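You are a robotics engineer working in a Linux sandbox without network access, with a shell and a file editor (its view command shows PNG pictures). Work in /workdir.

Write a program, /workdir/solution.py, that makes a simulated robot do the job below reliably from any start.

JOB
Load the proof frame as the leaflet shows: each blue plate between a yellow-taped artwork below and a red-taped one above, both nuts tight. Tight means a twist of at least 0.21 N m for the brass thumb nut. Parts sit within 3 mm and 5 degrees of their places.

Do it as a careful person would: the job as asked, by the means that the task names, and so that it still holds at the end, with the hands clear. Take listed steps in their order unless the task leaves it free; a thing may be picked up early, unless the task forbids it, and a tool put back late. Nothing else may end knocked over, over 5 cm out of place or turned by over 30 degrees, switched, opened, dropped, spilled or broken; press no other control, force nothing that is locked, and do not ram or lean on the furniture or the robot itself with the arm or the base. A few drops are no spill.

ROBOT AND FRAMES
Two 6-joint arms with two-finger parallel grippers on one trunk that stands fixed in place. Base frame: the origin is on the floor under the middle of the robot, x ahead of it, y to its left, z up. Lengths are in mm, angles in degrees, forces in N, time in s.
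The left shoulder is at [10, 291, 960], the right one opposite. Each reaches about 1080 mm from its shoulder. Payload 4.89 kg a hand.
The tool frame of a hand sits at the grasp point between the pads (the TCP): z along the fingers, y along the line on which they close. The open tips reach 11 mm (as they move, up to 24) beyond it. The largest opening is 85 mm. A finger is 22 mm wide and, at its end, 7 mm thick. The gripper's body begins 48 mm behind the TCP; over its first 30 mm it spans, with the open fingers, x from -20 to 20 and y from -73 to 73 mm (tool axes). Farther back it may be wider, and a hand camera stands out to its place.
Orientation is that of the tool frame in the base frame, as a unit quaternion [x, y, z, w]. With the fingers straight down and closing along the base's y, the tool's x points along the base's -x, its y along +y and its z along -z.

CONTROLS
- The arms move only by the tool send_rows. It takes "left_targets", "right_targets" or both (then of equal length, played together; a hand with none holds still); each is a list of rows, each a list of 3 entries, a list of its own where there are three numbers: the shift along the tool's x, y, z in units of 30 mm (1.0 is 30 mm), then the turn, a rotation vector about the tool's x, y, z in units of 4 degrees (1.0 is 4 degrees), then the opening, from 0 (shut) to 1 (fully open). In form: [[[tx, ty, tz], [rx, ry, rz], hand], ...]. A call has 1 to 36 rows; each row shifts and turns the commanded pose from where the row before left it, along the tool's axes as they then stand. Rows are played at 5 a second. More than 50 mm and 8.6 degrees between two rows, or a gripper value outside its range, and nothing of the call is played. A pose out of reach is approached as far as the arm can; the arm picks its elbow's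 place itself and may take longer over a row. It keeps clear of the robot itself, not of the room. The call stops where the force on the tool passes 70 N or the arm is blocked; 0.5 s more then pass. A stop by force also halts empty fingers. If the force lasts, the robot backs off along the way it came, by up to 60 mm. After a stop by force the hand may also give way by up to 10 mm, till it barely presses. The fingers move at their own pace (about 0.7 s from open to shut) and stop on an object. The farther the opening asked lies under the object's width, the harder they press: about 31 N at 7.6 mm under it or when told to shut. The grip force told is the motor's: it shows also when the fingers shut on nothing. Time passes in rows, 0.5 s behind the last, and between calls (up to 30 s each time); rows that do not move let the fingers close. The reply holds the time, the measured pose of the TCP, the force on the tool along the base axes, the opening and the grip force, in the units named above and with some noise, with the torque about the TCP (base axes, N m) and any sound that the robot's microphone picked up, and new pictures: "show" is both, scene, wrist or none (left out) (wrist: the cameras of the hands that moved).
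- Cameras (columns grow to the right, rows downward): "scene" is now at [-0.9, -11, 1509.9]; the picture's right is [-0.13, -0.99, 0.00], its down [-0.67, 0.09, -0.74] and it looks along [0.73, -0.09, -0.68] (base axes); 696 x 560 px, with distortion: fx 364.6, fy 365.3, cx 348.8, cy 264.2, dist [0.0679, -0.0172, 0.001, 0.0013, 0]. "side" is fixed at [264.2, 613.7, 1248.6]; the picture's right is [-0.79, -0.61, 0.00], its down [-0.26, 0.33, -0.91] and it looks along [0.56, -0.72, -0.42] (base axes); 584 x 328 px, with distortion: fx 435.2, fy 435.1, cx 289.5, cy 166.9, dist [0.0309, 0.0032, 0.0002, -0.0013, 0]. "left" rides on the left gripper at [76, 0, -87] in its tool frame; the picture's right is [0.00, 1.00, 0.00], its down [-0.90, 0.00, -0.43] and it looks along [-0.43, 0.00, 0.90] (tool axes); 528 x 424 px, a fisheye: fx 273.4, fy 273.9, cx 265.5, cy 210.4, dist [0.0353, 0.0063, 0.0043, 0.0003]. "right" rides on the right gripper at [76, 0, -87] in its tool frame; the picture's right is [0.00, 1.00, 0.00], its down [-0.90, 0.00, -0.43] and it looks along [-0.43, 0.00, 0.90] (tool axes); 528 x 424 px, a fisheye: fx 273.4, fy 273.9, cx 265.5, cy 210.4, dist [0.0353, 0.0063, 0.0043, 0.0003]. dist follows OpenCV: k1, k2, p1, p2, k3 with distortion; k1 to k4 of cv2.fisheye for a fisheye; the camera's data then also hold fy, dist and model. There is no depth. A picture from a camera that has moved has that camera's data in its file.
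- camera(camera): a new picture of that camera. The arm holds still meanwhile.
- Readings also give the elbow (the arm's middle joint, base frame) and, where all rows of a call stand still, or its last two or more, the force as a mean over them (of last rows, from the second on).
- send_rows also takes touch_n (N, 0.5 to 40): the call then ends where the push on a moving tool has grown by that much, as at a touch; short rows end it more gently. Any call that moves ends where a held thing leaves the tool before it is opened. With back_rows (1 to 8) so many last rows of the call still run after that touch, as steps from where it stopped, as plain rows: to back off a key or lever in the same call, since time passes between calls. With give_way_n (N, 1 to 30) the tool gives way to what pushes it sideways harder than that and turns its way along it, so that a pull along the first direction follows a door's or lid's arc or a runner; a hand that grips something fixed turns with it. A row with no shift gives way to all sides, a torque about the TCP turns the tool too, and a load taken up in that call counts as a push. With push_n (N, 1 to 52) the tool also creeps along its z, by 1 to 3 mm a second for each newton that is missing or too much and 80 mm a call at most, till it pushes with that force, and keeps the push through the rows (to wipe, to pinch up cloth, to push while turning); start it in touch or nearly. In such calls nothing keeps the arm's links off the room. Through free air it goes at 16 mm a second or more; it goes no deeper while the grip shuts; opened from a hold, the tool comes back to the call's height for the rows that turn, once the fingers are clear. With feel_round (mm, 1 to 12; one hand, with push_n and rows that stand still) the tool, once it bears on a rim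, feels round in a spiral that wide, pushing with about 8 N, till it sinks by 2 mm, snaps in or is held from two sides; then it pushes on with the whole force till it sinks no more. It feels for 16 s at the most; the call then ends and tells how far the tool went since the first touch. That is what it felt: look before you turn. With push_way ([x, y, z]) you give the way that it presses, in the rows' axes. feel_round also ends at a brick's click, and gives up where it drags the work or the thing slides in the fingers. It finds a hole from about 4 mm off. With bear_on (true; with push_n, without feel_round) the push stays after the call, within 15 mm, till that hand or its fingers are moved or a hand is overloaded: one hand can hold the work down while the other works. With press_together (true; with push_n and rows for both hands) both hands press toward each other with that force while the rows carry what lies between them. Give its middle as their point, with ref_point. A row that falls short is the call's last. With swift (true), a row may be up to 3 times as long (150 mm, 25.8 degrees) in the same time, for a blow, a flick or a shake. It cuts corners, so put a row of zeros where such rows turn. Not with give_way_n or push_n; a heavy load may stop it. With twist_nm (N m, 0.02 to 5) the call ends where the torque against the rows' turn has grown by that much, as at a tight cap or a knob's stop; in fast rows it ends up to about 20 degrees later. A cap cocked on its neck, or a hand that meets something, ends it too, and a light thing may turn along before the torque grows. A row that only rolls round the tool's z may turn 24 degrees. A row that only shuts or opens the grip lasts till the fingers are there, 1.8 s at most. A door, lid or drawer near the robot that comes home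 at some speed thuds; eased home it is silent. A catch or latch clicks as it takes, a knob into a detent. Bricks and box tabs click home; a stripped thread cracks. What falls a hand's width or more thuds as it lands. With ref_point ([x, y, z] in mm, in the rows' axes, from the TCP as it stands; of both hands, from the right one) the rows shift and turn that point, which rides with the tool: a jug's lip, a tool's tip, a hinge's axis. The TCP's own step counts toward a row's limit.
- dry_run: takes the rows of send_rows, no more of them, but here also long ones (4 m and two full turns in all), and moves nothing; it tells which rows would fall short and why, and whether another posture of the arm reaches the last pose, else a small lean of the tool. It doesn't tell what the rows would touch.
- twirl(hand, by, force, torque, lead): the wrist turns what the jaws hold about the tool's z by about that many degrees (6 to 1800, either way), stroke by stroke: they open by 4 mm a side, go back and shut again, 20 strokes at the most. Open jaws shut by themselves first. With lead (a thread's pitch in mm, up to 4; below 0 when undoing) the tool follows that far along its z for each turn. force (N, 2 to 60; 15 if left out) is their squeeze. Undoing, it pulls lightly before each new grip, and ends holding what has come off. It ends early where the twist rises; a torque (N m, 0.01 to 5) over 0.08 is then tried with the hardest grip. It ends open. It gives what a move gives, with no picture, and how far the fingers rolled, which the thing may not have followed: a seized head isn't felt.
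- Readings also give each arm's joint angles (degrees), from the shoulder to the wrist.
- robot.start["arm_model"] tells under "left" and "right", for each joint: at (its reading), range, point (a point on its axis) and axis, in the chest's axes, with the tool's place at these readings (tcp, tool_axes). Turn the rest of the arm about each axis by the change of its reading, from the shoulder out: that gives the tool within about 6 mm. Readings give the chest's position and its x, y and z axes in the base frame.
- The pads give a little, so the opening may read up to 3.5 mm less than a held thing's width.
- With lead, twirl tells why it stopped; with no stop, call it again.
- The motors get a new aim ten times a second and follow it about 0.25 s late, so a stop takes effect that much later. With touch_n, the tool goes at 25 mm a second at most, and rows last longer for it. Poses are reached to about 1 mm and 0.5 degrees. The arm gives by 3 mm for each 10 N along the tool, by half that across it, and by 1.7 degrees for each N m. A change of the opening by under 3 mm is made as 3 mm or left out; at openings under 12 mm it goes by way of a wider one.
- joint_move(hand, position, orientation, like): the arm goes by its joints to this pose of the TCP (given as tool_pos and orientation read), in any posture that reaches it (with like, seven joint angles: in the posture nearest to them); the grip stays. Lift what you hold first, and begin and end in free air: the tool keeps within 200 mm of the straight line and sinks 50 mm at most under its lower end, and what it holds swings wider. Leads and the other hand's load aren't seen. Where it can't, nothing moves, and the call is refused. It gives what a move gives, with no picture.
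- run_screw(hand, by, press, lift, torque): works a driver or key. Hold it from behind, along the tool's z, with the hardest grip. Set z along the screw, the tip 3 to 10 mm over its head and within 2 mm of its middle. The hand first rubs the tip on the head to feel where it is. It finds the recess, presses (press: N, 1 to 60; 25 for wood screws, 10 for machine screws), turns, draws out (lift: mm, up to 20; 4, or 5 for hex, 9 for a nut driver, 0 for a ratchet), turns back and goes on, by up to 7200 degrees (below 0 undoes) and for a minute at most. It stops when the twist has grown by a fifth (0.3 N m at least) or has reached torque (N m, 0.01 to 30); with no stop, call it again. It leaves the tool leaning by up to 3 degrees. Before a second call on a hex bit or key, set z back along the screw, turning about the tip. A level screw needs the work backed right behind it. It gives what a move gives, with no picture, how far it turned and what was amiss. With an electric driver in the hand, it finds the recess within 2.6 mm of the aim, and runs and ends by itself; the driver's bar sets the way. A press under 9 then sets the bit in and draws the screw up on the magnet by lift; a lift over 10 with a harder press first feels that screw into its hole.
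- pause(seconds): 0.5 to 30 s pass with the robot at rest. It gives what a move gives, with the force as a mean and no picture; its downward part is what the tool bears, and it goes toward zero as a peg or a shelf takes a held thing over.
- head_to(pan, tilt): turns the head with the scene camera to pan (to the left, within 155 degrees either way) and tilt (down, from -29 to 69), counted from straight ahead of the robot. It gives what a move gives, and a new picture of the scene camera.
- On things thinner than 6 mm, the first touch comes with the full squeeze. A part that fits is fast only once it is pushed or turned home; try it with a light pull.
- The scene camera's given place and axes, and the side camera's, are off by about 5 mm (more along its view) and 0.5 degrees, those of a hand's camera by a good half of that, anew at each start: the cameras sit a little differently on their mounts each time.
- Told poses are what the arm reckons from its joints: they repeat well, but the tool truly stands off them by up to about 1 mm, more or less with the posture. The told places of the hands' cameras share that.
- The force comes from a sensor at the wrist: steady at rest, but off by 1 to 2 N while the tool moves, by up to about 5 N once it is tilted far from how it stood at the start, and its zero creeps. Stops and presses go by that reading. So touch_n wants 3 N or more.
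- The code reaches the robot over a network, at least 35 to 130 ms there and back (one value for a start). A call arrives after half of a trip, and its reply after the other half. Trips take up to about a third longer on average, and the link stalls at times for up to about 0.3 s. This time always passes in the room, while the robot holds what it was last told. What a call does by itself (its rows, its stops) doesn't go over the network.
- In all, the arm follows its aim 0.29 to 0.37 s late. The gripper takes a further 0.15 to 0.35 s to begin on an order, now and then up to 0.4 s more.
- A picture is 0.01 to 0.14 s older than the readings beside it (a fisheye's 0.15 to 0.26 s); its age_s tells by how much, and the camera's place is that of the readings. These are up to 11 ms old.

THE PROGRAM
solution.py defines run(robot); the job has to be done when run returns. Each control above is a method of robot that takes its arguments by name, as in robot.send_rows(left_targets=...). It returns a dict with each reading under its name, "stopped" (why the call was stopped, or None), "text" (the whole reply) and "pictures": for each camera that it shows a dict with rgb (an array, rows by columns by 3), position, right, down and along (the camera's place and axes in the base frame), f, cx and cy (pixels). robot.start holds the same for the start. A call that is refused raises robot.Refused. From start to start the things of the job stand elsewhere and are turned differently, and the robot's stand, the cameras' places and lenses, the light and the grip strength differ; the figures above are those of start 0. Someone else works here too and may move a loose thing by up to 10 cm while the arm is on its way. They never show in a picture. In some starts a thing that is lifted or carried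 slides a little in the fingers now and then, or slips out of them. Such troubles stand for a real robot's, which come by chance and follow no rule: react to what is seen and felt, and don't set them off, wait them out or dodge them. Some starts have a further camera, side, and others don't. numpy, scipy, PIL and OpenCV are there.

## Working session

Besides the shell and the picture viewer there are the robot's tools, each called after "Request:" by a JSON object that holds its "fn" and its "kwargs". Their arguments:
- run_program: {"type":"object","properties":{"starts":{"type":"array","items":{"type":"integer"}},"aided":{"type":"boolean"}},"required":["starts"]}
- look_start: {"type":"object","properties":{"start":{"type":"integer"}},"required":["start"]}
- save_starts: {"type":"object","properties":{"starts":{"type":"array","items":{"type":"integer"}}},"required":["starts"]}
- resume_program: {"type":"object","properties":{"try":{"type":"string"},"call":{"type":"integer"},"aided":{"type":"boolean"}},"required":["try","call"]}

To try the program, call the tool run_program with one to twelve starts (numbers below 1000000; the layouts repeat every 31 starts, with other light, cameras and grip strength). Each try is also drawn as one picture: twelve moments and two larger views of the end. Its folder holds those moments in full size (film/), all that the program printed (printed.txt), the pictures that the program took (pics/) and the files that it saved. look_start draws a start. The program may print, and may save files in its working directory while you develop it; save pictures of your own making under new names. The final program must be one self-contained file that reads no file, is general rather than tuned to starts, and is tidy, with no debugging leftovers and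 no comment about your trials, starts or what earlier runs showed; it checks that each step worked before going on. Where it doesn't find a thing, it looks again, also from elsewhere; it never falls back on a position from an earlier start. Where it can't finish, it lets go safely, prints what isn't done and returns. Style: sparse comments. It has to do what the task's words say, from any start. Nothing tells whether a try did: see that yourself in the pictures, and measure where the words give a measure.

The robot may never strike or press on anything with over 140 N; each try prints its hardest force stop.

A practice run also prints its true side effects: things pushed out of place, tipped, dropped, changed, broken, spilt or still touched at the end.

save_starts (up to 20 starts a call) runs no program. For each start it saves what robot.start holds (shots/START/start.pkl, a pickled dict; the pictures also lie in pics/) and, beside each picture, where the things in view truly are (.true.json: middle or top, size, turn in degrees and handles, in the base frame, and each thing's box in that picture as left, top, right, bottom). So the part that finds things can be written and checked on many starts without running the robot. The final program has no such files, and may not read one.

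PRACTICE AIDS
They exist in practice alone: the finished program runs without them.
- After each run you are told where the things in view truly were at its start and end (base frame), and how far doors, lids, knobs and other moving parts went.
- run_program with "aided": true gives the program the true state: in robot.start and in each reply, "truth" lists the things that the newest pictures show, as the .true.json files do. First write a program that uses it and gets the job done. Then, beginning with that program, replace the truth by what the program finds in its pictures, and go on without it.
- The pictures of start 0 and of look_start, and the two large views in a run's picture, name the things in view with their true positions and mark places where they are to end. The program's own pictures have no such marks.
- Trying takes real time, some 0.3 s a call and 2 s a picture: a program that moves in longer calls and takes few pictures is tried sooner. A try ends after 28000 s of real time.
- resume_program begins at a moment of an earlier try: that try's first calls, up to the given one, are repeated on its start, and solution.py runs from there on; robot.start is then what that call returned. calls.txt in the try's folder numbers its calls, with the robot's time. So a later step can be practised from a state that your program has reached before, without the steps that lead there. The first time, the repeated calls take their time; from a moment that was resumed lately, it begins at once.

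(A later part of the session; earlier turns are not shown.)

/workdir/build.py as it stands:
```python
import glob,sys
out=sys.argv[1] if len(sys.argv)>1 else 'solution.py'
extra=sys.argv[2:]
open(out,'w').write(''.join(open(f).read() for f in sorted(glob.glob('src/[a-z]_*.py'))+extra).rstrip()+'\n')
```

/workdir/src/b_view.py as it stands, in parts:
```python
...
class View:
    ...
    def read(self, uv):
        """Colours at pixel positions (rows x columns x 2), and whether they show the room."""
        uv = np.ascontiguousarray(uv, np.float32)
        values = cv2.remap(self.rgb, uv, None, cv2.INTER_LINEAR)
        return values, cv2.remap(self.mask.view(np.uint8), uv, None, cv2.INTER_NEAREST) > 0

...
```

```bash
cd /workdir && python build.py solution.py && python build.py lib.py && cat src/a_geom.py src/b_view.py && wc -l solution.py && awk 'length>120{print FNR}' solution.py && python - <<'E'
import ast,collections,re
src=open('solution.py').read(); t=ast.parse(src)
words=collections.Counter(re.findall(r'[A-Za-z_]\w*',src))
defs=[n.name for n in ast.walk(t) if isinstance(n,(ast.FunctionDef,ast.ClassDef))]
for n in t.body:
    if isinstance(n,ast.Assign): defs+=[x.id for tt in n.targets for x in ast.walk(tt) if isinstance(x,ast.Name)]
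    if isinstance(n,(ast.Import,ast.ImportFrom)): defs+=[(a.asname or a.name).split('.')[0] for a in n.names]
print('unused',[d for d in defs if words[d]<2])
for f in ast.walk(t):
    if isinstance(f,ast.FunctionDef):
        st={x.id for x in ast.walk(f) if isinstance(x,ast.Name) and isinstance(x.ctx,ast.Store)}|{a.arg for a in f.args.args}
        ld={x.id for x in ast.walk(f) if isinstance(x,ast.Name) and isinstance(x.ctx,ast.Load)}
        u=st-ld-{'_','self'}
        if u: print(f.name,u)
print(re.findall(r'open\(|pickle|truth|print\(.*',src))
E
```

```text
"""Loads the proof frame: meter, pins, artworks and plates, lid, thumb nuts."""
import collections
import contextlib
import copy
import functools
import heapq
import itertools
import math

import cv2
import numpy as np
from scipy import ndimage
from scipy.optimize import least_squares, nnls
from scipy.spatial.distance import cdist
from scipy.spatial.transform import Rotation

HANDS = ('left', 'right')
SIDE = {'left': 1, 'right': -1}
SHOULDER = {hand: np.array([60., 420. * SIDE[hand], 960.]) for hand in HANDS}
BENCH = 740.
UP = np.array([0., 0., 1.])
DOWN = np.diag([-1., 1., -1.])


# ---------------------------------------------------------------- geometry

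def turn(vector):
    return Rotation.from_rotvec(vector, degrees=True).as_matrix()


def turn_vector(R):
    return Rotation.from_matrix(R).as_rotvec(degrees=True)


def pose(p=(0, 0, 0), R=np.eye(3)):
    T = np.eye(4)
    T[:3, :3], T[:3, 3] = R, p
    return T


def flat(x, y, z, yaw=0.):
    return pose((x, y, z), turn([0, 0, yaw]))


def yaw_of(T):
    return np.degrees(np.arctan2(T[1, 0], T[0, 0]))


def tilt_of(T):
    return np.degrees(np.arccos(np.clip(T[2, 2], -1, 1)))


def wrap(angle):
    return (angle + 180) % 360 - 180


def apply(T, P):
    return np.asarray(P, float) @ T[:3, :3].T + T[:3, 3]


def inverse(T):
    return pose(-T[:3, :3].T @ T[:3, 3], T[:3, :3].T)


def nudge(T, step):
    """T shifted and turned along its own axes."""
    return T @ pose(step[:3], turn(step[3:6]))


def shifted(T, offset):
    return pose(T[:3, 3] + offset, T[:3, :3])


def raised(T, height):
    return shifted(T, height * UP)


def norm(v):
    return np.linalg.norm(v, axis=-1)


def apart(A, B):
    return norm(A[:2, 3] - B[:2, 3])


# ---------------------------------------------------------------- pictures

def tip_length(opening):
    """How far the fingertips reach beyond the TCP."""
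    return np.interp(opening, [0, 15, 29, 40, 56, 70, 85], [23.8, 24.2, 23.5, 22.5, 19.8, 16.2, 10.9])


def gripper_blocks(opening):
    """The gripper as blocks (the four corners of one end, then of the other) in the tool frame."""
    tip, w = tip_length(opening), opening / 2

    def block(*levels):
        return [(sx * x, y, z) for x, ys, z in levels for sx in (-1, 1) for y in ys]

    blocks = [block((15, (-38, 38), -56), (37, (-38, 38), -70)), block((37, (-38, 38), -70), (38, (-42, 42), -140))]
    for s in (-1, 1):
        blocks.append(block((11, (s * w, s * (w + 7)), tip), (11, (s * w, s * (w + 7)), tip - 18)))
        blocks.append(block((11, (s * w, s * (w + 7)), tip - 18), (14, (s * w, s * (w + 22)), tip - 40)))
        blocks.append(block((16, (s * (w + 1), s * (w + 24)), tip - 41), (20, (s * 10, s * (45 + w * .6)), -66)))
    return [np.array(b, float) for b in blocks]


class View:
    """A picture, the pose of its camera and the pixels that show the room."""

    def __init__(self, picture, tool=None, mount=None, opening=85):
        self.f = np.array([picture['f'], picture['fy']])
        self.centre = np.array([picture['cx'], picture['cy']])
        self.dist = np.array(picture['dist'], float)
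        self.fisheye = picture['model'] == 'fisheye'
        self.tool = tool
        self.T = camera_pose(picture) if tool is None else tool @ mount
        rgb = picture['rgb'].astype(np.float32)
        v, u = np.indices(rgb.shape[:2])
        self.mask = np.hypot(u - self.centre[0], v - self.centre[1]) < .575 * rgb.shape[1]
        self.mask[:3], self.mask[-3:], self.mask[:, :3], self.mask[:, -3:] = False, False, False, False
        if tool is not None:
            self.mask = self.without([apply(tool, block) for block in gripper_blocks(opening)], 4).mask
        self.rgb = rgb / self.white(rgb)

    def without(self, blocks, margin=2):
        """This view with blocks blanked out."""
        hidden = np.zeros(self.mask.shape, np.uint8)
        for corners in blocks:
            steps = np.linspace(0, 1, 2 + int(np.ptp(corners, axis=0).max() / 20))
            for pair in zip(steps, steps[1:]):
                piece = np.vstack([corners[:4] + s * (corners[4:] - corners[:4]) for s in pair])
                uv = self.project((piece[:, None] + piece[None]).reshape(-1, 3) / 2)
                cv2.fillConvexPoly(hidden, cv2.convexHull(uv.round().astype(np.int32)), 1)
        view = copy.copy(self)
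        view.mask = self.mask & (cv2.dilate(hidden, np.ones((2 * margin + 1,) * 2, np.uint8)) == 0)
        return view

    def white(self, rgb):
        """The colour of the pale surfaces, which make up most of a picture."""
        seen = rgb[self.mask][::7] + 1
        level = seen.mean(1)
        pale = (level > np.percentile(level, 45)) & (np.ptp(seen, axis=1) < .35 * level)
        return np.median(seen[pale] if pale.sum() > 50 else seen, axis=0)

    def pixels(self, c):
        d = self.dist
        if self.fisheye:
            r = np.hypot(c[..., 0], c[..., 1]) + 1e-9
            a = np.arctan2(r, c[..., 2])
            q = a * a
            xy = c[..., :2] * (a * (1 + q * (d[0] + q * (d[1] + q * (d[2] + q * d[3])))) / r)[..., None]
        else:
            x, y = np.moveaxis(np.clip(c[..., :2] / np.maximum(c[..., 2:], 1), -1.7, 1.7), -1, 0)
            q = x * x + y * y
            k = 1 + q * (d[0] + q * (d[1] + q * d[4]))
            xy = np.stack([x * k + 2 * d[2] * x * y + d[3] * (q + 2 * x * x),
                           y * k + 2 * d[3] * x * y + d[2] * (q + 2 * y * y)], -1)
        return xy * self.f + self.centre

    def project(self, P):
        return self.pixels(apply(inverse(self.T), P))

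    def cells(self, uv):
        return tuple(np.moveaxis(np.clip(uv[..., ::-1] + .5, 0, np.subtract(self.mask.shape, 1)).astype(int), -1, 0))

    def read(self, uv):
        """Colours at pixel positions (rows x columns x 2), and whether they show the room."""
        uv = np.ascontiguousarray(uv, np.float32)
        values = cv2.remap(self.rgb, uv, None, cv2.INTER_LINEAR)
        return values, cv2.remap(self.mask.view(np.uint8), uv, None, cv2.INTER_NEAREST) > 0

    def colours(self, P):
        values, seen = self.read(self.project(P)[None])
        return values[0], seen[0]


def camera_pose(picture):
    axes = np.array([picture['right'], picture['down'], picture['along']], float).T
    return pose(picture['position'], Rotation.from_matrix(axes).as_matrix())


# ---------------------------------------------------------------- fitting outlines

# An outline is an array with a row for each edge point: place (3), outward normal (3),
# colour weights that are higher inside than outside (3), height of the wall below (or, if negative, above) the edge.
BRIGHT = np.array([1., 1., 1.]) / 3
DARK = -BRIGHT


def line(a, b, tone, wall=0., step=3.):
    """An edge from a to b with the inside on its left."""
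    a, b = np.array(a, float), np.array(b, float)
    n = max(2, int(norm(b - a) / step))
    P = a + np.linspace(1.5, norm(b - a) - 1.5, n)[:, None] * (b - a) / norm(b - a)
    out = np.cross(b - a, UP) / norm(b - a)
    return np.hstack([P, np.tile(np.r_[out, tone, wall], (n, 1))])


def rectangle(x0, x1, y0, y1, z, tone, wall=0., step=3.):
    corners = [(x0, y0, z), (x1, y0, z), (x1, y1, z), (x0, y1, z)]
    return np.vstack([line(a, b, tone, wall, step) for a, b in zip(corners, corners[1:] + corners[:1])])


def circle(x, y, z, r, tone, wall=0., count=24, span=(0, 360)):
    a = np.radians(np.linspace(*span, count, endpoint=False))
    out = np.stack([np.cos(a), np.sin(a), 0 * a], 1)
    return np.hstack([[x, y, z] + r * out, out, np.tile(np.r_[tone, wall], (count, 1))])


def trace(view, T, outline):
    """The outline in the picture: pixels, directions along and out, and which edges stand clear of their walls."""
    P, out = outline[:, :3], outline[:, 3:6]
    uv = view.project(apply(T, P))
    along = view.project(apply(T, P + np.cross(UP, out) * .2)) - uv
    along /= norm(along)[:, None] + 1e-9
    normal = along[:, ::-1] * [1, -1]
    normal *= np.sign(((view.project(apply(T, P + out * .2)) - uv) * normal).sum(1))[:, None]
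    wall = ((view.project(apply(T, P - UP * outline[:, 9:10])) - uv) * normal).sum(1)
    return uv, along, normal, (wall < .4) | ((wall > 3.5) & (outline[:, 6:9].sum(1) > .5))


def find_edges(view, T, outline, reach, least=.025):
    """Where the outline's edges are in the picture: rows used, pixels, normals, and how many were in view."""
    uv, along, normal, clear = trace(view, T, outline)
    offsets = np.arange(-reach - 1.5, reach + 1.6, .5)
    grid = uv[:, None] + offsets[:, None] * normal[:, None]
    strips = [view.read(grid + k * along[:, None]) for k in (-1, 0, 1)]
    profile = sum((values * outline[:, None, 6:9]).sum(2) for values, _ in strips) / 3
    middle = len(offsets) // 2
    seen = clear & strips[1][1][:, middle - 3:middle + 4].all(1)
    slope = -ndimage.gaussian_filter1d(profile, 1.3, axis=1, order=1, mode='nearest') * 2
    slope[~ndimage.binary_erosion(strips[1][1], np.ones((1, 5)), border_value=1)] = 0
    peaks = (slope[:, 1:-1] >= slope[:, :-2]) & (slope[:, 1:-1] > slope[:, 2:])
    merit = np.where(peaks, slope[:, 1:-1], 0) * np.exp(-(offsets[1:-1] / (reach + 1)) ** 2)
    best = merit.argmax(1) + 1
    rows = np.arange(len(outline))
    a, b, c = (slope[rows, best + k] for k in (-1, 0, 1))
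    shift = offsets[best] + .25 * (a - c) / np.minimum(a - 2 * b + c, -1e-9)
    used = seen & (merit.max(1) > 0) & (b > least)
    return used, (uv + shift[:, None] * normal)[used], normal[used], seen.sum()


def fit(views, T, outline, free=(0, 1, 5), reaches=(8, 4, 2), slack=(30, 30, 30, 15, 15, 15), least=.35):
    """Moves T along its free axes until the outline lies on the pictures' edges.

    Returns the pose and the share of the edge points in view that agree with it."""
    free, start = list(free), T
    slack = np.array(slack, float)[free]

    def moved(x):
        step = np.zeros(6)
        step[free] = x
        return nudge(start, step)

    x, share = np.zeros(len(free)), 0.
    for reach in reaches:
        found = [(v, *find_edges(v, moved(x), outline, reach)) for v in views]

        def misfit(x):
            T = moved(x)
            return np.concatenate([((v.project(apply(T, outline[used, :3])) - uv) * normal).sum(1)
                                   for v, used, uv, normal, _ in found] + [x / slack])

        result = least_squares(misfit, x, loss='cauchy', f_scale=reach / 5, max_nfev=15)
        x = result.x
        in_view = sum(f[4] for f in found)
        share = (np.abs(result.fun[:-len(x)]) < .8).sum() / max(in_view, least * len(outline))
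    return moved(x), share


def calibrate(views, mount, T, outline):
    """Fits the camera's mount on the hand together with the pose of a level thing seen from several sides."""
    slack = np.array([4, 4, 3, .4, .4, .4, 30, 30, 2, 15])

    def moved(x):
        for v in views:
            v.T = v.tool @ nudge(mount, x)
        return nudge(T, [*x[6:9], 0, 0, x[9]])

    x = np.zeros(10)
    found = [(v, *find_edges(v, fit([v], T, outline, reaches=(16, 8, 4))[0], outline, 3)) for v in views]
    for reach in (20, 6, 3, 2):
        if reach < 20:
            found = [(v, *find_edges(v, moved(x), outline, reach)) for v in views]

        def misfit(x):
            thing = moved(x)
            return np.concatenate([((v.project(apply(thing, outline[used, :3])) - uv) * normal).sum(1)
                                   for v, used, uv, normal, _ in found] + [x / slack])

        result = least_squares(misfit, x, loss='cauchy', f_scale=reach / 5, max_nfev=15)
        x = result.x
    return nudge(mount, x), moved(x), (np.abs(result.fun) < .8).sum() / max(sum(f[4] for f in found), 200)

2148 solution.py
unused ['run']
["print(f'Trying again: {trouble}')", "print(f'Stopped: {trouble}')", "print('Not done: ' + ', '.join(to_do) if to_do else 'The frame is loaded and both nuts are tight.')"]
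```

Request:
{"fn": "run_program", "kwargs": {"starts": [16,17,18,19,20,21,22,23,24,25,26,27]}}

```text
start 16: the program ran to its end; ended at 1233 s after 449 calls; force stops 0; side effects: none; picture: runs/070_start16/film.png
truly, at the start (base frame, mm): proof frame base middle [841.0, -130.0, 771.0], turned -91.0 degrees; yellow-taped lower artwork middle [705.0, 185.0, 755.0], turned -90.0 degrees; red-taped upper artwork middle [952.0, 209.0, 753.0], turned -87.0 degrees; small blue test plate middle [822.0, 203.0, 754.0], turned -95.0 degrees; register pin middle [700.0, 27.0, 757.0], turned -90.0 degrees; register pin middle [700.0, -18.0, 757.0], turned -90.0 degrees; yellow-taped lower artwork middle [926.0, -467.0, 755.0], turned -86.0 degrees; red-taped upper artwork middle [815.0, -497.0, 755.0], turned -88.0 degrees; small blue test plate middle [713.0, -465.0, 754.0], turned -95.0 degrees; register pin middle [700.0, -63.0, 757.0], turned -90.0 degrees; register pin middle [700.0, -108.0, 757.0], turned -90.0 degrees; orange light meter middle [733.0, -356.0, 750.0], turned 102.0 degrees; clear pressure lid middle [940.0, -150.0, 758.0], turned -90.0 degrees; brass thumb nut middle [741.0, -201.0, 747.0], turned -81.0 degrees; brass thumb nut middle [652.0, -272.0, 747.0], turned -105.0 degrees
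truly, at the end (base frame, mm): proof frame base middle [841.0, -130.0, 771.0], turned -90.0 degrees; yellow-taped lower artwork middle [842.0, -35.0, 770.0], turned -90.0 degrees; red-taped upper artwork middle [842.0, -35.0, 774.0], turned -91.0 degrees; small blue test plate middle [842.0, -35.0, 772.0], turned -90.0 degrees; register pin middle [858.0, 26.0, 770.0], turned 179.0 degrees; register pin middle [857.0, -96.0, 770.0], turned -45.0 degrees; yellow-taped lower artwork middle [840.0, -224.0, 770.0], turned -91.0 degrees; red-taped upper artwork middle [840.0, -224.0, 774.0], turned -91.0 degrees; small blue test plate middle [840.0, -225.0, 772.0], turned -91.0 degrees; register pin middle [856.0, -164.0, 770.0], turned -135.0 degrees; register pin middle [855.0, -286.0, 770.0], turned -16.0 degrees; orange light meter middle [841.0, -129.0, 763.0], turned -168.0 degrees; clear pressure lid middle [841.0, -131.0, 780.0], turned -91.0 degrees; brass thumb nut middle [842.0, 52.0, 792.0], turned 63.0 degrees; brass thumb nut middle [839.0, -312.0, 792.0], turned -120.0 degrees; red mesh tin middle [755.0, 690.0, 749.0], turned -90.0 degrees
Trying again: the right arm stopped in row 7 (right hand): the held thing left the tool; the commanded pose is now the measured one
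The frame is loaded and both nuts are tight.

start 17: the program ran to its end; ended at 1144 s after 399 calls; force stops 0; side effects: none; picture: runs/070_start17/film.png
truly, at the start (base frame, mm): proof frame base middle [835.0, -161.0, 771.0], turned -91.0 degrees; yellow-taped lower artwork middle [717.0, 205.0, 755.0], turned -89.0 degrees; red-taped upper artwork middle [922.0, 206.0, 755.0], turned -84.0 degrees; small blue test plate middle [804.0, 202.0, 754.0], turned -87.0 degrees; register pin middle [700.0, 27.0, 757.0], turned -90.0 degrees; register pin middle [700.0, -18.0, 757.0], turned -90.0 degrees; yellow-taped lower artwork middle [987.0, -491.0, 741.0], turned -105.0 degrees; red-taped upper artwork middle [840.0, -501.0, 755.0], turned -96.0 degrees; small blue test plate middle [718.0, -469.0, 754.0], turned -94.0 degrees; register pin middle [700.0, -63.0, 757.0], turned -90.0 degrees; register pin middle [700.0, -108.0, 757.0], turned -90.0 degrees; orange light meter middle [645.0, 30.0, 750.0], turned -79.0 degrees; clear pressure lid middle [940.0, -150.0, 758.0], turned -90.0 degrees; brass thumb nut middle [718.0, -210.0, 747.0], turned 40.0 degrees; brass thumb nut middle [670.0, -268.0, 747.0], turned 69.0 degrees
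truly, at the end (base frame, mm): proof frame base middle [835.0, -161.0, 771.0], turned -91.0 degrees; yellow-taped lower artwork middle [837.0, -66.0, 770.0], turned -91.0 degrees; red-taped upper artwork middle [837.0, -66.0, 774.0], turned -91.0 degrees; small blue test plate middle [837.0, -65.0, 772.0], turned -91.0 degrees; register pin middle [854.0, -5.0, 770.0], turned -166.0 degrees; register pin middle [852.0, -127.0, 770.0], turned -46.0 degrees; yellow-taped lower artwork middle [833.0, -257.0, 770.0], turned -91.0 degrees; red-taped upper artwork middle [833.0, -256.0, 774.0], turned -91.0 degrees; small blue test plate middle [833.0, -256.0, 772.0], turned -91.0 degrees; register pin middle [851.0, -196.0, 770.0], turned -136.0 degrees; register pin middle [848.0, -317.0, 770.0], turned -16.0 degrees; orange light meter middle [835.0, -161.0, 763.0], turned 10.0 degrees; clear pressure lid middle [835.0, -160.0, 780.0], turned -91.0 degrees; brass thumb nut middle [839.0, 21.0, 792.0], turned 27.0 degrees; brass thumb nut middle [832.0, -343.0, 792.0], turned 55.0 degrees; red mesh tin middle [755.0, 690.0, 749.0], turned -90.0 degrees
Trying again: something is in the way of the fingers
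The frame is loaded and both nuts are tight.

start 18: the program ran to its end; ended at 1142 s after 406 calls; force stops 0; side effects: none; picture: runs/070_start18/film.png
truly, at the start (base frame, mm): proof frame base middle [835.0, -187.0, 771.0], turned -89.0 degrees; yellow-taped lower artwork middle [697.0, 200.0, 755.0], turned -88.0 degrees; red-taped upper artwork middle [1003.0, 185.0, 741.0], turned -72.0 degrees; small blue test plate middle [788.0, 169.0, 754.0], turned -87.0 degrees; register pin middle [700.0, 27.0, 757.0], turned -90.0 degrees; register pin middle [700.0, -18.0, 757.0], turned -90.0 degrees; yellow-taped lower artwork middle [954.0, -507.0, 753.0], turned -101.0 degrees; red-taped upper artwork middle [756.0, -498.0, 755.0], turned -92.0 degrees; small blue test plate middle [676.0, -507.0, 754.0], turned -88.0 degrees; register pin middle [700.0, -63.0, 757.0], turned -90.0 degrees; register pin middle [700.0, -108.0, 757.0], turned -90.0 degrees; orange light meter middle [698.0, -168.0, 750.0], turned 83.0 degrees; clear pressure lid middle [940.0, -150.0, 758.0], turned -90.0 degrees; brass thumb nut middle [701.0, -268.0, 747.0], turned -109.0 degrees; brass thumb nut middle [677.0, -373.0, 747.0], turned 95.0 degrees
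truly, at the end (base frame, mm): proof frame base middle [835.0, -187.0, 771.0], turned -89.0 degrees; yellow-taped lower artwork middle [834.0, -92.0, 770.0], turned -89.0 degrees; red-taped upper artwork middle [833.0, -91.0, 774.0], turned -89.0 degrees; small blue test plate middle [834.0, -92.0, 772.0], turned -89.0 degrees; register pin middle [849.0, -31.0, 770.0], turned -179.0 degrees; register pin middle [851.0, -153.0, 770.0], turned -44.0 degrees; yellow-taped lower artwork middle [837.0, -282.0, 770.0], turned -89.0 degrees; red-taped upper artwork middle [837.0, -282.0, 774.0], turned -89.0 degrees; small blue test plate middle [837.0, -282.0, 772.0], turned -89.0 degrees; register pin middle [852.0, -221.0, 770.0], turned -134.0 degrees; register pin middle [854.0, -343.0, 770.0], turned -14.0 degrees; orange light meter middle [835.0, -187.0, 763.0], turned -5.0 degrees; clear pressure lid middle [835.0, -186.0, 780.0], turned -89.0 degrees; brass thumb nut middle [832.0, -5.0, 792.0], turned -121.0 degrees; brass thumb nut middle [838.0, -369.0, 792.0], turned 82.0 degrees; red mesh tin middle [755.0, 690.0, 749.0], turned -90.0 degrees
Trying again: the right arm stopped in row 2 (right hand): the held thing left the tool; the commanded pose is now the measured one
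Trying again: the grip missed the thumb nut
The frame is loaded and both nuts are tight.

start 19: the program ran to its end; ended at 1132 s after 381 calls; force stops 0; side effects: none; picture: runs/070_start19/film.png
truly, at the start (base frame, mm): proof frame base middle [841.0, -243.0, 771.0], turned -91.0 degrees; yellow-taped lower artwork middle [705.0, 135.0, 755.0], turned -90.0 degrees; red-taped upper artwork middle [973.0, 146.0, 751.0], turned -68.0 degrees; small blue test plate middle [797.0, 152.0, 754.0], turned -85.0 degrees; register pin middle [700.0, -23.0, 757.0], turned -90.0 degrees; register pin middle [700.0, -68.0, 757.0], turned -90.0 degrees; yellow-taped lower artwork middle [951.0, -550.0, 753.0], turned -83.0 degrees; red-taped upper artwork middle [803.0, -555.0, 755.0], turned -93.0 degrees; small blue test plate middle [721.0, -549.0, 754.0], turned -90.0 degrees; register pin middle [700.0, -113.0, 757.0], turned -90.0 degrees; register pin middle [700.0, -158.0, 757.0], turned -90.0 degrees; orange light meter middle [737.0, 24.0, 750.0], turned 62.0 degrees; clear pressure lid middle [940.0, -200.0, 758.0], turned -90.0 degrees; brass thumb nut middle [749.0, -311.0, 747.0], turned -47.0 degrees; brass thumb nut middle [670.0, -327.0, 747.0], turned -59.0 degrees
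truly, at the end (base frame, mm): proof frame base middle [842.0, -243.0, 771.0], turned -92.0 degrees; yellow-taped lower artwork middle [844.0, -149.0, 770.0], turned -92.0 degrees; red-taped upper artwork middle [844.0, -149.0, 774.0], turned -92.0 degrees; small blue test plate middle [844.0, -148.0, 772.0], turned -92.0 degrees; register pin middle [862.0, -88.0, 770.0], turned -166.0 degrees; register pin middle [858.0, -210.0, 770.0], turned -46.0 degrees; yellow-taped lower artwork middle [839.0, -339.0, 770.0], turned -91.0 degrees; red-taped upper artwork middle [839.0, -338.0, 774.0], turned -91.0 degrees; small blue test plate middle [839.0, -338.0, 772.0], turned -91.0 degrees; register pin middle [857.0, -278.0, 770.0], turned -137.0 degrees; register pin middle [853.0, -400.0, 770.0], turned 177.0 degrees; orange light meter middle [841.0, -244.0, 763.0], turned 151.0 degrees; clear pressure lid middle [843.0, -244.0, 780.0], turned -92.0 degrees; brass thumb nut middle [847.0, -61.0, 792.0], turned -60.0 degrees; brass thumb nut middle [837.0, -425.0, 792.0], turned -71.0 degrees; red mesh tin middle [755.0, 640.0, 749.0], turned -90.0 degrees
The frame is loaded and both nuts are tight.

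start 20: the program ran to its end; ended at 947 s after 301 calls; force stops 0; side effects: none; picture: runs/070_start20/film.png
truly, at the start (base frame, mm): proof frame base middle [837.0, -117.0, 771.0], turned -87.0 degrees; yellow-taped lower artwork middle [695.0, 203.0, 755.0], turned -97.0 degrees; red-taped upper artwork middle [1011.0, 189.0, 741.0], turned -96.0 degrees; small blue test plate middle [808.0, 200.0, 754.0], turned -92.0 degrees; register pin middle [700.0, 27.0, 757.0], turned -90.0 degrees; register pin middle [700.0, -18.0, 757.0], turned -90.0 degrees; yellow-taped lower artwork middle [955.0, -493.0, 752.0], turned -85.0 degrees; red-taped upper artwork middle [799.0, -498.0, 755.0], turned -88.0 degrees; small blue test plate middle [699.0, -472.0, 754.0], turned -90.0 degrees; register pin middle [700.0, -63.0, 757.0], turned -90.0 degrees; register pin middle [700.0, -108.0, 757.0], turned -90.0 degrees; orange light meter middle [656.0, -106.0, 750.0], turned 143.0 degrees; clear pressure lid middle [940.0, -150.0, 758.0], turned -90.0 degrees; brass thumb nut middle [728.0, -160.0, 747.0], turned -164.0 degrees; brass thumb nut middle [676.0, -217.0, 747.0], turned -68.0 degrees
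truly, at the end (base frame, mm): proof frame base middle [837.0, -117.0, 771.0], turned -87.0 degrees; yellow-taped lower artwork middle [695.0, 203.0, 755.0], turned -97.0 degrees; red-taped upper artwork middle [1011.0, 189.0, 741.0], turned -96.0 degrees; small blue test plate middle [808.0, 200.0, 754.0], turned -92.0 degrees; register pin middle [845.0, 40.0, 770.0], turned -162.0 degrees; register pin middle [852.0, -82.0, 770.0], turned -42.0 degrees; yellow-taped lower artwork middle [975.0, -438.0, 749.0], turned -105.0 degrees; red-taped upper artwork middle [799.0, -498.0, 755.0], turned -88.0 degrees; small blue test plate middle [699.0, -472.0, 754.0], turned -90.0 degrees; register pin middle [855.0, -150.0, 770.0], turned -132.0 degrees; register pin middle [862.0, -272.0, 770.0], turned -177.0 degrees; orange light meter middle [838.0, -118.0, 763.0], turned 56.0 degrees; clear pressure lid middle [940.0, -150.0, 758.0], turned -90.0 degrees; brass thumb nut middle [728.0, -160.0, 747.0], turned -164.0 degrees; brass thumb nut middle [676.0, -217.0, 747.0], turned -68.0 degrees; red mesh tin middle [755.0, 690.0, 749.0], turned -90.0 degrees
Trying again: there is no safe way to take the yellow-taped artwork
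Trying again: there is no safe way to take the yellow-taped artwork
Trying again: there is no safe way to take the yellow-taped artwork
Trying again: there is no safe way to take the yellow-taped artwork
Trying again: there is no safe way to take the yellow-taped artwork
Trying again: there is no safe way to take the yellow-taped artwork
Trying again: there is no safe way to take the yellow-taped artwork
Trying again: there is no safe way to take the yellow-taped artwork
Trying again: there is no safe way to take the yellow-taped artwork
Trying again: there is no safe way to take the yellow-taped artwork
Trying again: there is no safe way to take the yellow-taped artwork
Trying again: there is no safe way to take the yellow-taped artwork
Trying again: there is no safe way to take the yellow-taped artwork
Trying again: there is no safe way to take the yellow-taped artwork
Trying again: there is no safe way to take the yellow-taped artwork
Trying again: there is no safe way to take the yellow-taped artwork
Stopped: a yellow-taped artwork would not go into its seat
Not done: 2 x yellow-taped artwork, 2 x blue plate, 2 x red-taped artwork, 1 x lid, 2 x thumb nut, tightening 2 x thumb nut

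start 21: the program ran to its end; ended at 1063 s after 356 calls; force stops 0; side effects: none; picture: runs/070_start21/film.png
truly, at the start (base frame, mm): proof frame base middle [813.0, -284.0, 771.0], turned -83.0 degrees; yellow-taped lower artwork middle [705.0, 85.0, 755.0], turned -90.0 degrees; red-taped upper artwork middle [929.0, 70.0, 755.0], turned -84.0 degrees; small blue test plate middle [789.0, 27.0, 752.0], turned -97.0 degrees; register pin middle [700.0, -73.0, 757.0], turned -90.0 degrees; register pin middle [700.0, -118.0, 757.0], turned -90.0 degrees; yellow-taped lower artwork middle [905.0, -585.0, 755.0], turned -90.0 degrees; red-taped upper artwork middle [823.0, -600.0, 755.0], turned -91.0 degrees; small blue test plate middle [696.0, -600.0, 754.0], turned -92.0 degrees; register pin middle [700.0, -163.0, 757.0], turned -90.0 degrees; register pin middle [700.0, -208.0, 757.0], turned -90.0 degrees; orange light meter middle [672.0, -451.0, 750.0], turned 60.0 degrees; clear pressure lid middle [940.0, -250.0, 758.0], turned -90.0 degrees; brass thumb nut middle [704.0, -332.0, 747.0], turned -60.0 degrees; brass thumb nut middle [650.0, -378.0, 747.0], turned -96.0 degrees
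truly, at the end (base frame, mm): proof frame base middle [813.0, -284.0, 771.0], turned -83.0 degrees; yellow-taped lower artwork middle [802.0, -190.0, 770.0], turned -83.0 degrees; red-taped upper artwork middle [802.0, -190.0, 774.0], turned -83.0 degrees; small blue test plate middle [802.0, -190.0, 772.0], turned -83.0 degrees; register pin middle [810.0, -127.0, 770.0], turned -158.0 degrees; register pin middle [825.0, -249.0, 770.0], turned -38.0 degrees; yellow-taped lower artwork middle [825.0, -378.0, 770.0], turned -83.0 degrees; red-taped upper artwork middle [825.0, -379.0, 774.0], turned -83.0 degrees; small blue test plate middle [825.0, -379.0, 772.0], turned -83.0 degrees; register pin middle [833.0, -316.0, 770.0], turned -128.0 degrees; register pin middle [848.0, -437.0, 770.0], turned -8.0 degrees; orange light meter middle [813.0, -285.0, 763.0], turned -24.0 degrees; clear pressure lid middle [814.0, -284.0, 780.0], turned -83.0 degrees; brass thumb nut middle [792.0, -103.0, 792.0], turned -66.0 degrees; brass thumb nut middle [835.0, -465.0, 792.0], turned -108.0 degrees; red mesh tin middle [755.0, 590.0, 749.0], turned -90.0 degrees
The frame is loaded and both nuts are tight.

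start 22: the program ran to its end; ended at 1416 s after 482 calls; force stops 0; side effects: none; picture: runs/070_start22/film.png
truly, at the start (base frame, mm): proof frame base middle [834.0, -175.0, 771.0], turned -93.0 degrees; yellow-taped lower artwork middle [685.0, 200.0, 755.0], turned -91.0 degrees; red-taped upper artwork middle [1005.0, 191.0, 741.0], turned -120.0 degrees; small blue test plate middle [817.0, 167.0, 754.0], turned -88.0 degrees; register pin middle [700.0, 27.0, 757.0], turned -90.0 degrees; register pin middle [700.0, -18.0, 757.0], turned -90.0 degrees; yellow-taped lower artwork middle [957.0, -503.0, 752.0], turned -95.0 degrees; red-taped upper artwork middle [794.0, -468.0, 755.0], turned -90.0 degrees; small blue test plate middle [699.0, -502.0, 754.0], turned -94.0 degrees; register pin middle [700.0, -63.0, 757.0], turned -90.0 degrees; register pin middle [700.0, -108.0, 757.0], turned -90.0 degrees; orange light meter middle [725.0, -186.0, 750.0], turned 162.0 degrees; clear pressure lid middle [940.0, -150.0, 758.0], turned -90.0 degrees; brass thumb nut middle [664.0, -188.0, 747.0], turned -46.0 degrees; brass thumb nut middle [720.0, -378.0, 747.0], turned 93.0 degrees
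truly, at the end (base frame, mm): proof frame base middle [833.0, -175.0, 771.0], turned -93.0 degrees; yellow-taped lower artwork middle [838.0, -80.0, 770.0], turned -93.0 degrees; red-taped upper artwork middle [838.0, -80.0, 774.0], turned -94.0 degrees; small blue test plate middle [839.0, -80.0, 772.0], turned -93.0 degrees; register pin middle [858.0, -20.0, 770.0], turned 176.0 degrees; register pin middle [851.0, -142.0, 770.0], turned -48.0 degrees; yellow-taped lower artwork middle [828.0, -270.0, 770.0], turned -93.0 degrees; red-taped upper artwork middle [828.0, -270.0, 774.0], turned -93.0 degrees; small blue test plate middle [828.0, -270.0, 772.0], turned -93.0 degrees; register pin middle [847.0, -210.0, 770.0], turned -138.0 degrees; register pin middle [840.0, -332.0, 770.0], turned -156.0 degrees; orange light meter middle [834.0, -175.0, 763.0], turned -112.0 degrees; clear pressure lid middle [834.0, -175.0, 780.0], turned -93.0 degrees; brass thumb nut middle [844.0, 7.0, 792.0], turned -62.0 degrees; brass thumb nut middle [823.0, -357.0, 792.0], turned 79.0 degrees; red mesh tin middle [755.0, 690.0, 749.0], turned -90.0 degrees
Trying again: something is in the way of the fingers
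Trying again: the right arm stopped in row 6 (right hand): the held thing left the tool; the commanded pose is now the measured one
Trying again: the right arm stopped in row 2 (right hand): the held thing left the tool; the commanded pose is now the measured one
Trying again: the left arm stopped in row 3 (left hand): the held thing left the tool; the commanded pose is now the measured one
Trying again: the grip missed the thumb nut
The frame is loaded and both nuts are tight.

start 23: the program ran to its end; ended at 1032 s after 417 calls; force stops 0; side effects: none; picture: runs/070_start23/film.png
truly, at the start (base frame, mm): proof frame base middle [862.0, -118.0, 771.0], turned -88.0 degrees; yellow-taped lower artwork middle [755.0, 215.0, 755.0], turned -92.0 degrees; red-taped upper artwork middle [1051.0, 215.0, 741.0], turned -98.0 degrees; small blue test plate middle [856.0, 218.0, 754.0], turned -94.0 degrees; register pin middle [750.0, 77.0, 757.0], turned -90.0 degrees; register pin middle [750.0, 32.0, 757.0], turned -90.0 degrees; yellow-taped lower artwork middle [935.0, -418.0, 755.0], turned -96.0 degrees; red-taped upper artwork middle [852.0, -416.0, 755.0], turned -90.0 degrees; small blue test plate middle [776.0, -456.0, 754.0], turned -89.0 degrees; register pin middle [750.0, -13.0, 757.0], turned -90.0 degrees; register pin middle [750.0, -58.0, 757.0], turned -90.0 degrees; orange light meter middle [699.0, -318.0, 750.0], turned -50.0 degrees; clear pressure lid middle [990.0, -100.0, 758.0], turned -90.0 degrees; brass thumb nut middle [765.0, -106.0, 747.0], turned 10.0 degrees; brass thumb nut middle [712.0, -207.0, 747.0], turned -74.0 degrees
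truly, at the end (base frame, mm): proof frame base middle [862.0, -118.0, 771.0], turned -88.0 degrees; yellow-taped lower artwork middle [859.0, -24.0, 770.0], turned -88.0 degrees; red-taped upper artwork middle [859.0, -23.0, 774.0], turned -88.0 degrees; small blue test plate middle [859.0, -23.0, 772.0], turned -88.0 degrees; register pin middle [872.0, 38.0, 770.0], turned -178.0 degrees; register pin middle [877.0, -84.0, 770.0], turned -43.0 degrees; yellow-taped lower artwork middle [865.0, -213.0, 770.0], turned -88.0 degrees; red-taped upper artwork middle [865.0, -213.0, 774.0], turned -88.0 degrees; small blue test plate middle [865.0, -214.0, 772.0], turned -88.0 degrees; register pin middle [879.0, -152.0, 770.0], turned -133.0 degrees; register pin middle [883.0, -274.0, 770.0], turned -13.0 degrees; orange light meter middle [861.0, -118.0, 763.0], turned -137.0 degrees; clear pressure lid middle [1018.0, -98.0, 758.0], turned -90.0 degrees; brass thumb nut middle [765.0, -106.0, 747.0], turned 10.0 degrees; brass thumb nut middle [712.0, -207.0, 747.0], turned -74.0 degrees
Trying again: the lid slipped out
Trying again: there is no safe way to take the lid
Trying again: there is no safe way to take the lid
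Trying again: there is no safe way to take the lid
Trying again: there is no safe way to take the lid
Trying again: there is no safe way to take the lid
Trying again: there is no safe way to take the lid
Trying again: there is no safe way to take the lid
Trying again: there is no safe way to take the lid
Trying again: there is no safe way to take the lid
Trying again: there is no safe way to take the lid
Trying again: there is no safe way to take the lid
Trying again: there is no safe way to take the lid
Trying again: there is no safe way to take the lid
Trying again: there is no safe way to take the lid
Trying again: there is no safe way to take the lid
Stopped: a lid would not go into its seat
Not done: 1 x lid, 2 x thumb nut, tightening 2 x thumb nut

start 24: the program ran to its end; ended at 1015 s after 347 calls; force stops 0; side effects: none; picture: runs/070_start24/film.png
truly, at the start (base frame, mm): proof frame base middle [795.0, -228.0, 771.0], turned -93.0 degrees; yellow-taped lower artwork middle [684.0, 135.0, 755.0], turned -91.0 degrees; red-taped upper artwork middle [931.0, 117.0, 755.0], turned -98.0 degrees; small blue test plate middle [805.0, 135.0, 754.0], turned -90.0 degrees; register pin middle [700.0, -23.0, 757.0], turned -90.0 degrees; register pin middle [700.0, -68.0, 757.0], turned -90.0 degrees; yellow-taped lower artwork middle [881.0, -552.0, 755.0], turned -88.0 degrees; red-taped upper artwork middle [805.0, -535.0, 755.0], turned -90.0 degrees; small blue test plate middle [684.0, -518.0, 754.0], turned -95.0 degrees; register pin middle [700.0, -113.0, 757.0], turned -90.0 degrees; register pin middle [700.0, -158.0, 757.0], turned -90.0 degrees; orange light meter middle [655.0, -115.0, 750.0], turned -168.0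 degrees; clear pressure lid middle [940.0, -200.0, 758.0], turned -90.0 degrees; brass thumb nut middle [693.0, -213.0, 747.0], turned -23.0 degrees; brass thumb nut middle [681.0, -396.0, 747.0], turned -113.0 degrees
truly, at the end (base frame, mm): proof frame base middle [796.0, -228.0, 771.0], turned -93.0 degrees; yellow-taped lower artwork middle [800.0, -132.0, 770.0], turned -93.0 degrees; red-taped upper artwork middle [801.0, -132.0, 774.0], turned -93.0 degrees; small blue test plate middle [801.0, -132.0, 772.0], turned -93.0 degrees; register pin middle [820.0, -73.0, 770.0], turned -168.0 degrees; register pin middle [813.0, -195.0, 770.0], turned -48.0 degrees; yellow-taped lower artwork middle [790.0, -322.0, 770.0], turned -93.0 degrees; red-taped upper artwork middle [791.0, -322.0, 774.0], turned -93.0 degrees; small blue test plate middle [791.0, -322.0, 772.0], turned -93.0 degrees; register pin middle [809.0, -262.0, 770.0], turned -138.0 degrees; register pin middle [803.0, -384.0, 770.0], turned -175.0 degrees; orange light meter middle [795.0, -228.0, 763.0], turned -80.0 degrees; clear pressure lid middle [796.0, -228.0, 780.0], turned -93.0 degrees; brass thumb nut middle [805.0, -46.0, 792.0], turned -38.0 degrees; brass thumb nut middle [786.0, -409.0, 792.0], turned -128.0 degrees; red mesh tin middle [755.0, 640.0, 749.0], turned -90.0 degrees
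The frame is loaded and both nuts are tight.

start 25: the program ran to its end; ended at 1125 s after 381 calls; force stops 0; side effects: none; picture: runs/070_start25/film.png
truly, at the start (base frame, mm): proof frame base middle [825.0, -159.0, 771.0], turned -97.0 degrees; yellow-taped lower artwork middle [662.0, 150.0, 754.0], turned -88.0 degrees; red-taped upper artwork middle [925.0, 203.0, 755.0], turned -88.0 degrees; small blue test plate middle [790.0, 198.0, 754.0], turned -88.0 degrees; register pin middle [700.0, 27.0, 757.0], turned -90.0 degrees; register pin middle [700.0, -18.0, 757.0], turned -90.0 degrees; yellow-taped lower artwork middle [956.0, -496.0, 752.0], turned -79.0 degrees; red-taped upper artwork middle [780.0, -506.0, 755.0], turned -90.0 degrees; small blue test plate middle [672.0, -501.0, 754.0], turned -85.0 degrees; register pin middle [700.0, -63.0, 757.0], turned -90.0 degrees; register pin middle [700.0, -108.0, 757.0], turned -90.0 degrees; orange light meter middle [668.0, -163.0, 750.0], turned -12.0 degrees; clear pressure lid middle [940.0, -150.0, 758.0], turned -90.0 degrees; brass thumb nut middle [669.0, -215.0, 747.0], turned 6.0 degrees; brass thumb nut middle [697.0, -301.0, 747.0], turned -102.0 degrees
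truly, at the end (base frame, mm): proof frame base middle [825.0, -159.0, 771.0], turned -97.0 degrees; yellow-taped lower artwork middle [837.0, -64.0, 770.0], turned -97.0 degrees; red-taped upper artwork middle [836.0, -65.0, 774.0], turned -96.0 degrees; small blue test plate middle [836.0, -65.0, 772.0], turned -97.0 degrees; register pin middle [859.0, -6.0, 770.0], turned -172.0 degrees; register pin middle [845.0, -127.0, 770.0], turned -52.0 degrees; yellow-taped lower artwork middle [813.0, -253.0, 770.0], turned -97.0 degrees; red-taped upper artwork middle [813.0, -253.0, 774.0], turned -97.0 degrees; small blue test plate middle [813.0, -253.0, 772.0], turned -97.0 degrees; register pin middle [836.0, -194.0, 770.0], turned -158.0 degrees; register pin middle [822.0, -315.0, 770.0], turned -7.0 degrees; orange light meter middle [825.0, -158.0, 763.0], turned 72.0 degrees; clear pressure lid middle [825.0, -158.0, 780.0], turned -97.0 degrees; brass thumb nut middle [846.0, 22.0, 792.0], turned -12.0 degrees; brass thumb nut middle [803.0, -339.0, 792.0], turned -122.0 degrees; red mesh tin middle [755.0, 690.0, 749.0], turned -90.0 degrees
The frame is loaded and both nuts are tight.

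start 26: the program ran to its end; ended at 1432 s after 513 calls; force stops 0; side effects: none; picture: runs/070_start26/film.png
truly, at the start (base frame, mm): proof frame base middle [833.0, -186.0, 771.0], turned -88.0 degrees; yellow-taped lower artwork middle [662.0, 203.0, 754.0], turned -91.0 degrees; red-taped upper artwork middle [905.0, 185.0, 755.0], turned -90.0 degrees; small blue test plate middle [808.0, 167.0, 754.0], turned -87.0 degrees; register pin middle [700.0, 27.0, 757.0], turned -90.0 degrees; register pin middle [700.0, -18.0, 757.0], turned -90.0 degrees; yellow-taped lower artwork middle [905.0, -485.0, 755.0], turned -90.0 degrees; red-taped upper artwork middle [751.0, -502.0, 755.0], turned -97.0 degrees; small blue test plate middle [669.0, -462.0, 754.0], turned -92.0 degrees; register pin middle [700.0, -63.0, 757.0], turned -90.0 degrees; register pin middle [700.0, -108.0, 757.0], turned -90.0 degrees; orange light meter middle [705.0, -311.0, 750.0], turned -53.0 degrees; clear pressure lid middle [940.0, -150.0, 758.0], turned -90.0 degrees; brass thumb nut middle [739.0, -233.0, 747.0], turned -86.0 degrees; brass thumb nut middle [733.0, -368.0, 747.0], turned -100.0 degrees
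truly, at the end (base frame, mm): proof frame base middle [833.0, -186.0, 771.0], turned -88.0 degrees; yellow-taped lower artwork middle [830.0, -91.0, 770.0], turned -88.0 degrees; red-taped upper artwork middle [830.0, -91.0, 774.0], turned -88.0 degrees; small blue test plate middle [830.0, -91.0, 772.0], turned -88.0 degrees; register pin middle [844.0, -30.0, 770.0], turned -163.0 degrees; register pin middle [848.0, -152.0, 770.0], turned -43.0 degrees; yellow-taped lower artwork middle [835.0, -282.0, 770.0], turned -88.0 degrees; red-taped upper artwork middle [835.0, -281.0, 774.0], turned -88.0 degrees; small blue test plate middle [835.0, -281.0, 772.0], turned -88.0 degrees; register pin middle [850.0, -220.0, 770.0], turned 65.0 degrees; register pin middle [853.0, -342.0, 770.0], turned 27.0 degrees; orange light meter middle [833.0, -186.0, 763.0], turned -142.0 degrees; clear pressure lid middle [833.0, -186.0, 780.0], turned -88.0 degrees; brass thumb nut middle [827.0, -4.0, 792.0], turned -96.0 degrees; brass thumb nut middle [838.0, -368.0, 792.0], turned -112.0 degrees; red mesh tin middle [755.0, 690.0, 749.0], turned -90.0 degrees
Trying again: the right arm stopped in row 16 (right hand): the held thing left the tool; the commanded pose is now the measured one
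Trying again: the right arm stopped in row 7 (right hand): the held thing left the tool; the commanded pose is now the measured one
The frame is loaded and both nuts are tight.

start 27: the program ran to its end; ended at 1118 s after 384 calls; force stops 0; side effects: none; picture: runs/070_start27/film.png
truly, at the start (base frame, mm): proof frame base middle [801.0, -166.0, 771.0], turned -90.0 degrees; yellow-taped lower artwork middle [702.0, 205.0, 755.0], turned -89.0 degrees; red-taped upper artwork middle [988.0, 148.0, 741.0], turned -101.0 degrees; small blue test plate middle [788.0, 171.0, 754.0], turned -91.0 degrees; register pin middle [700.0, 27.0, 757.0], turned -90.0 degrees; register pin middle [700.0, -18.0, 757.0], turned -90.0 degrees; yellow-taped lower artwork middle [927.0, -503.0, 755.0], turned -87.0 degrees; red-taped upper artwork middle [805.0, -485.0, 755.0], turned -90.0 degrees; small blue test plate middle [700.0, -467.0, 754.0], turned -89.0 degrees; register pin middle [700.0, -63.0, 757.0], turned -90.0 degrees; register pin middle [700.0, -108.0, 757.0], turned -90.0 degrees; orange light meter middle [686.0, 69.0, 750.0], turned -178.0 degrees; clear pressure lid middle [940.0, -150.0, 758.0], turned -90.0 degrees; brass thumb nut middle [672.0, -255.0, 747.0], turned -83.0 degrees; brass thumb nut middle [710.0, -314.0, 747.0], turned 23.0 degrees
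truly, at the end (base frame, mm): proof frame base middle [801.0, -166.0, 771.0], turned -90.0 degrees; yellow-taped lower artwork middle [800.0, -71.0, 770.0], turned -89.0 degrees; red-taped upper artwork middle [801.0, -71.0, 774.0], turned -90.0 degrees; small blue test plate middle [799.0, -70.0, 772.0], turned -90.0 degrees; register pin middle [815.0, -10.0, 770.0], turned -164.0 degrees; register pin middle [816.0, -132.0, 770.0], turned -44.0 degrees; yellow-taped lower artwork middle [801.0, -260.0, 770.0], turned -89.0 degrees; red-taped upper artwork middle [801.0, -260.0, 774.0], turned -90.0 degrees; small blue test plate middle [801.0, -261.0, 772.0], turned -89.0 degrees; register pin middle [817.0, -200.0, 770.0], turned -135.0 degrees; register pin middle [818.0, -322.0, 770.0], turned -179.0 degrees; orange light meter middle [800.0, -166.0, 763.0], turned 139.0 degrees; clear pressure lid middle [801.0, -165.0, 780.0], turned -90.0 degrees; brass thumb nut middle [799.0, 16.0, 792.0], turned -93.0 degrees; brass thumb nut middle [802.0, -348.0, 792.0], turned 7.0 degrees; red mesh tin middle [755.0, 690.0, 749.0], turned -90.0 degrees
The frame is loaded and both nuts are tight.
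```

```bash
cd /workdir; ls; ls runs | tail -20; wc -l src/*; ls runs/070* | head -40
```

```text
build.py
cl.sh
crop.py
dbg.py
ds.py
dv.py
ed.py
exp1.py
exp2.py
exp3.py
exp4.py
exp5.py
exp6.py
exp7.py
exp8.py
exp_common.py
fake.py
inject.py
lg.sh
lib.py
lib0.py
mont.py
old
pics
res.py
runs
rv.py
shots
solution.py
src
start0
strays.py
t2.py
t3.py
t_cal.py
t_find.py
t_plan.py
t_round.py
t_stray.py
tmp
truth.py
vt.py
066_start197
066_start198
066_start199
066_start200
066_start201
067_start200
068_start200
069_start200
070_start16
070_start17
070_start18
070_start19
070_start20
070_start21
070_start22
070_start23
070_start24
070_start25
070_start26
070_start27
    84 src/a_geom.py
   211 src/b_view.py
   219 src/c_parts.py
   170 src/c_round.py
   162 src/d_arm.py
   335 src/e_plan.py
   364 src/f_bench.py
   603 src/g_job.py
  2148 total
runs/070_start16:
calls.txt
film
film.png
pics
printed.txt
solution.py

runs/070_start17:
calls.txt
film
film.png
pics
printed.txt
solution.py

runs/070_start18:
calls.txt
film
film.png
pics
printed.txt
solution.py

runs/070_start19:
calls.txt
film
film.png
pics
printed.txt
solution.py

runs/070_start20:
calls.txt
film
film.png
pics
printed.txt
solution.py
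```

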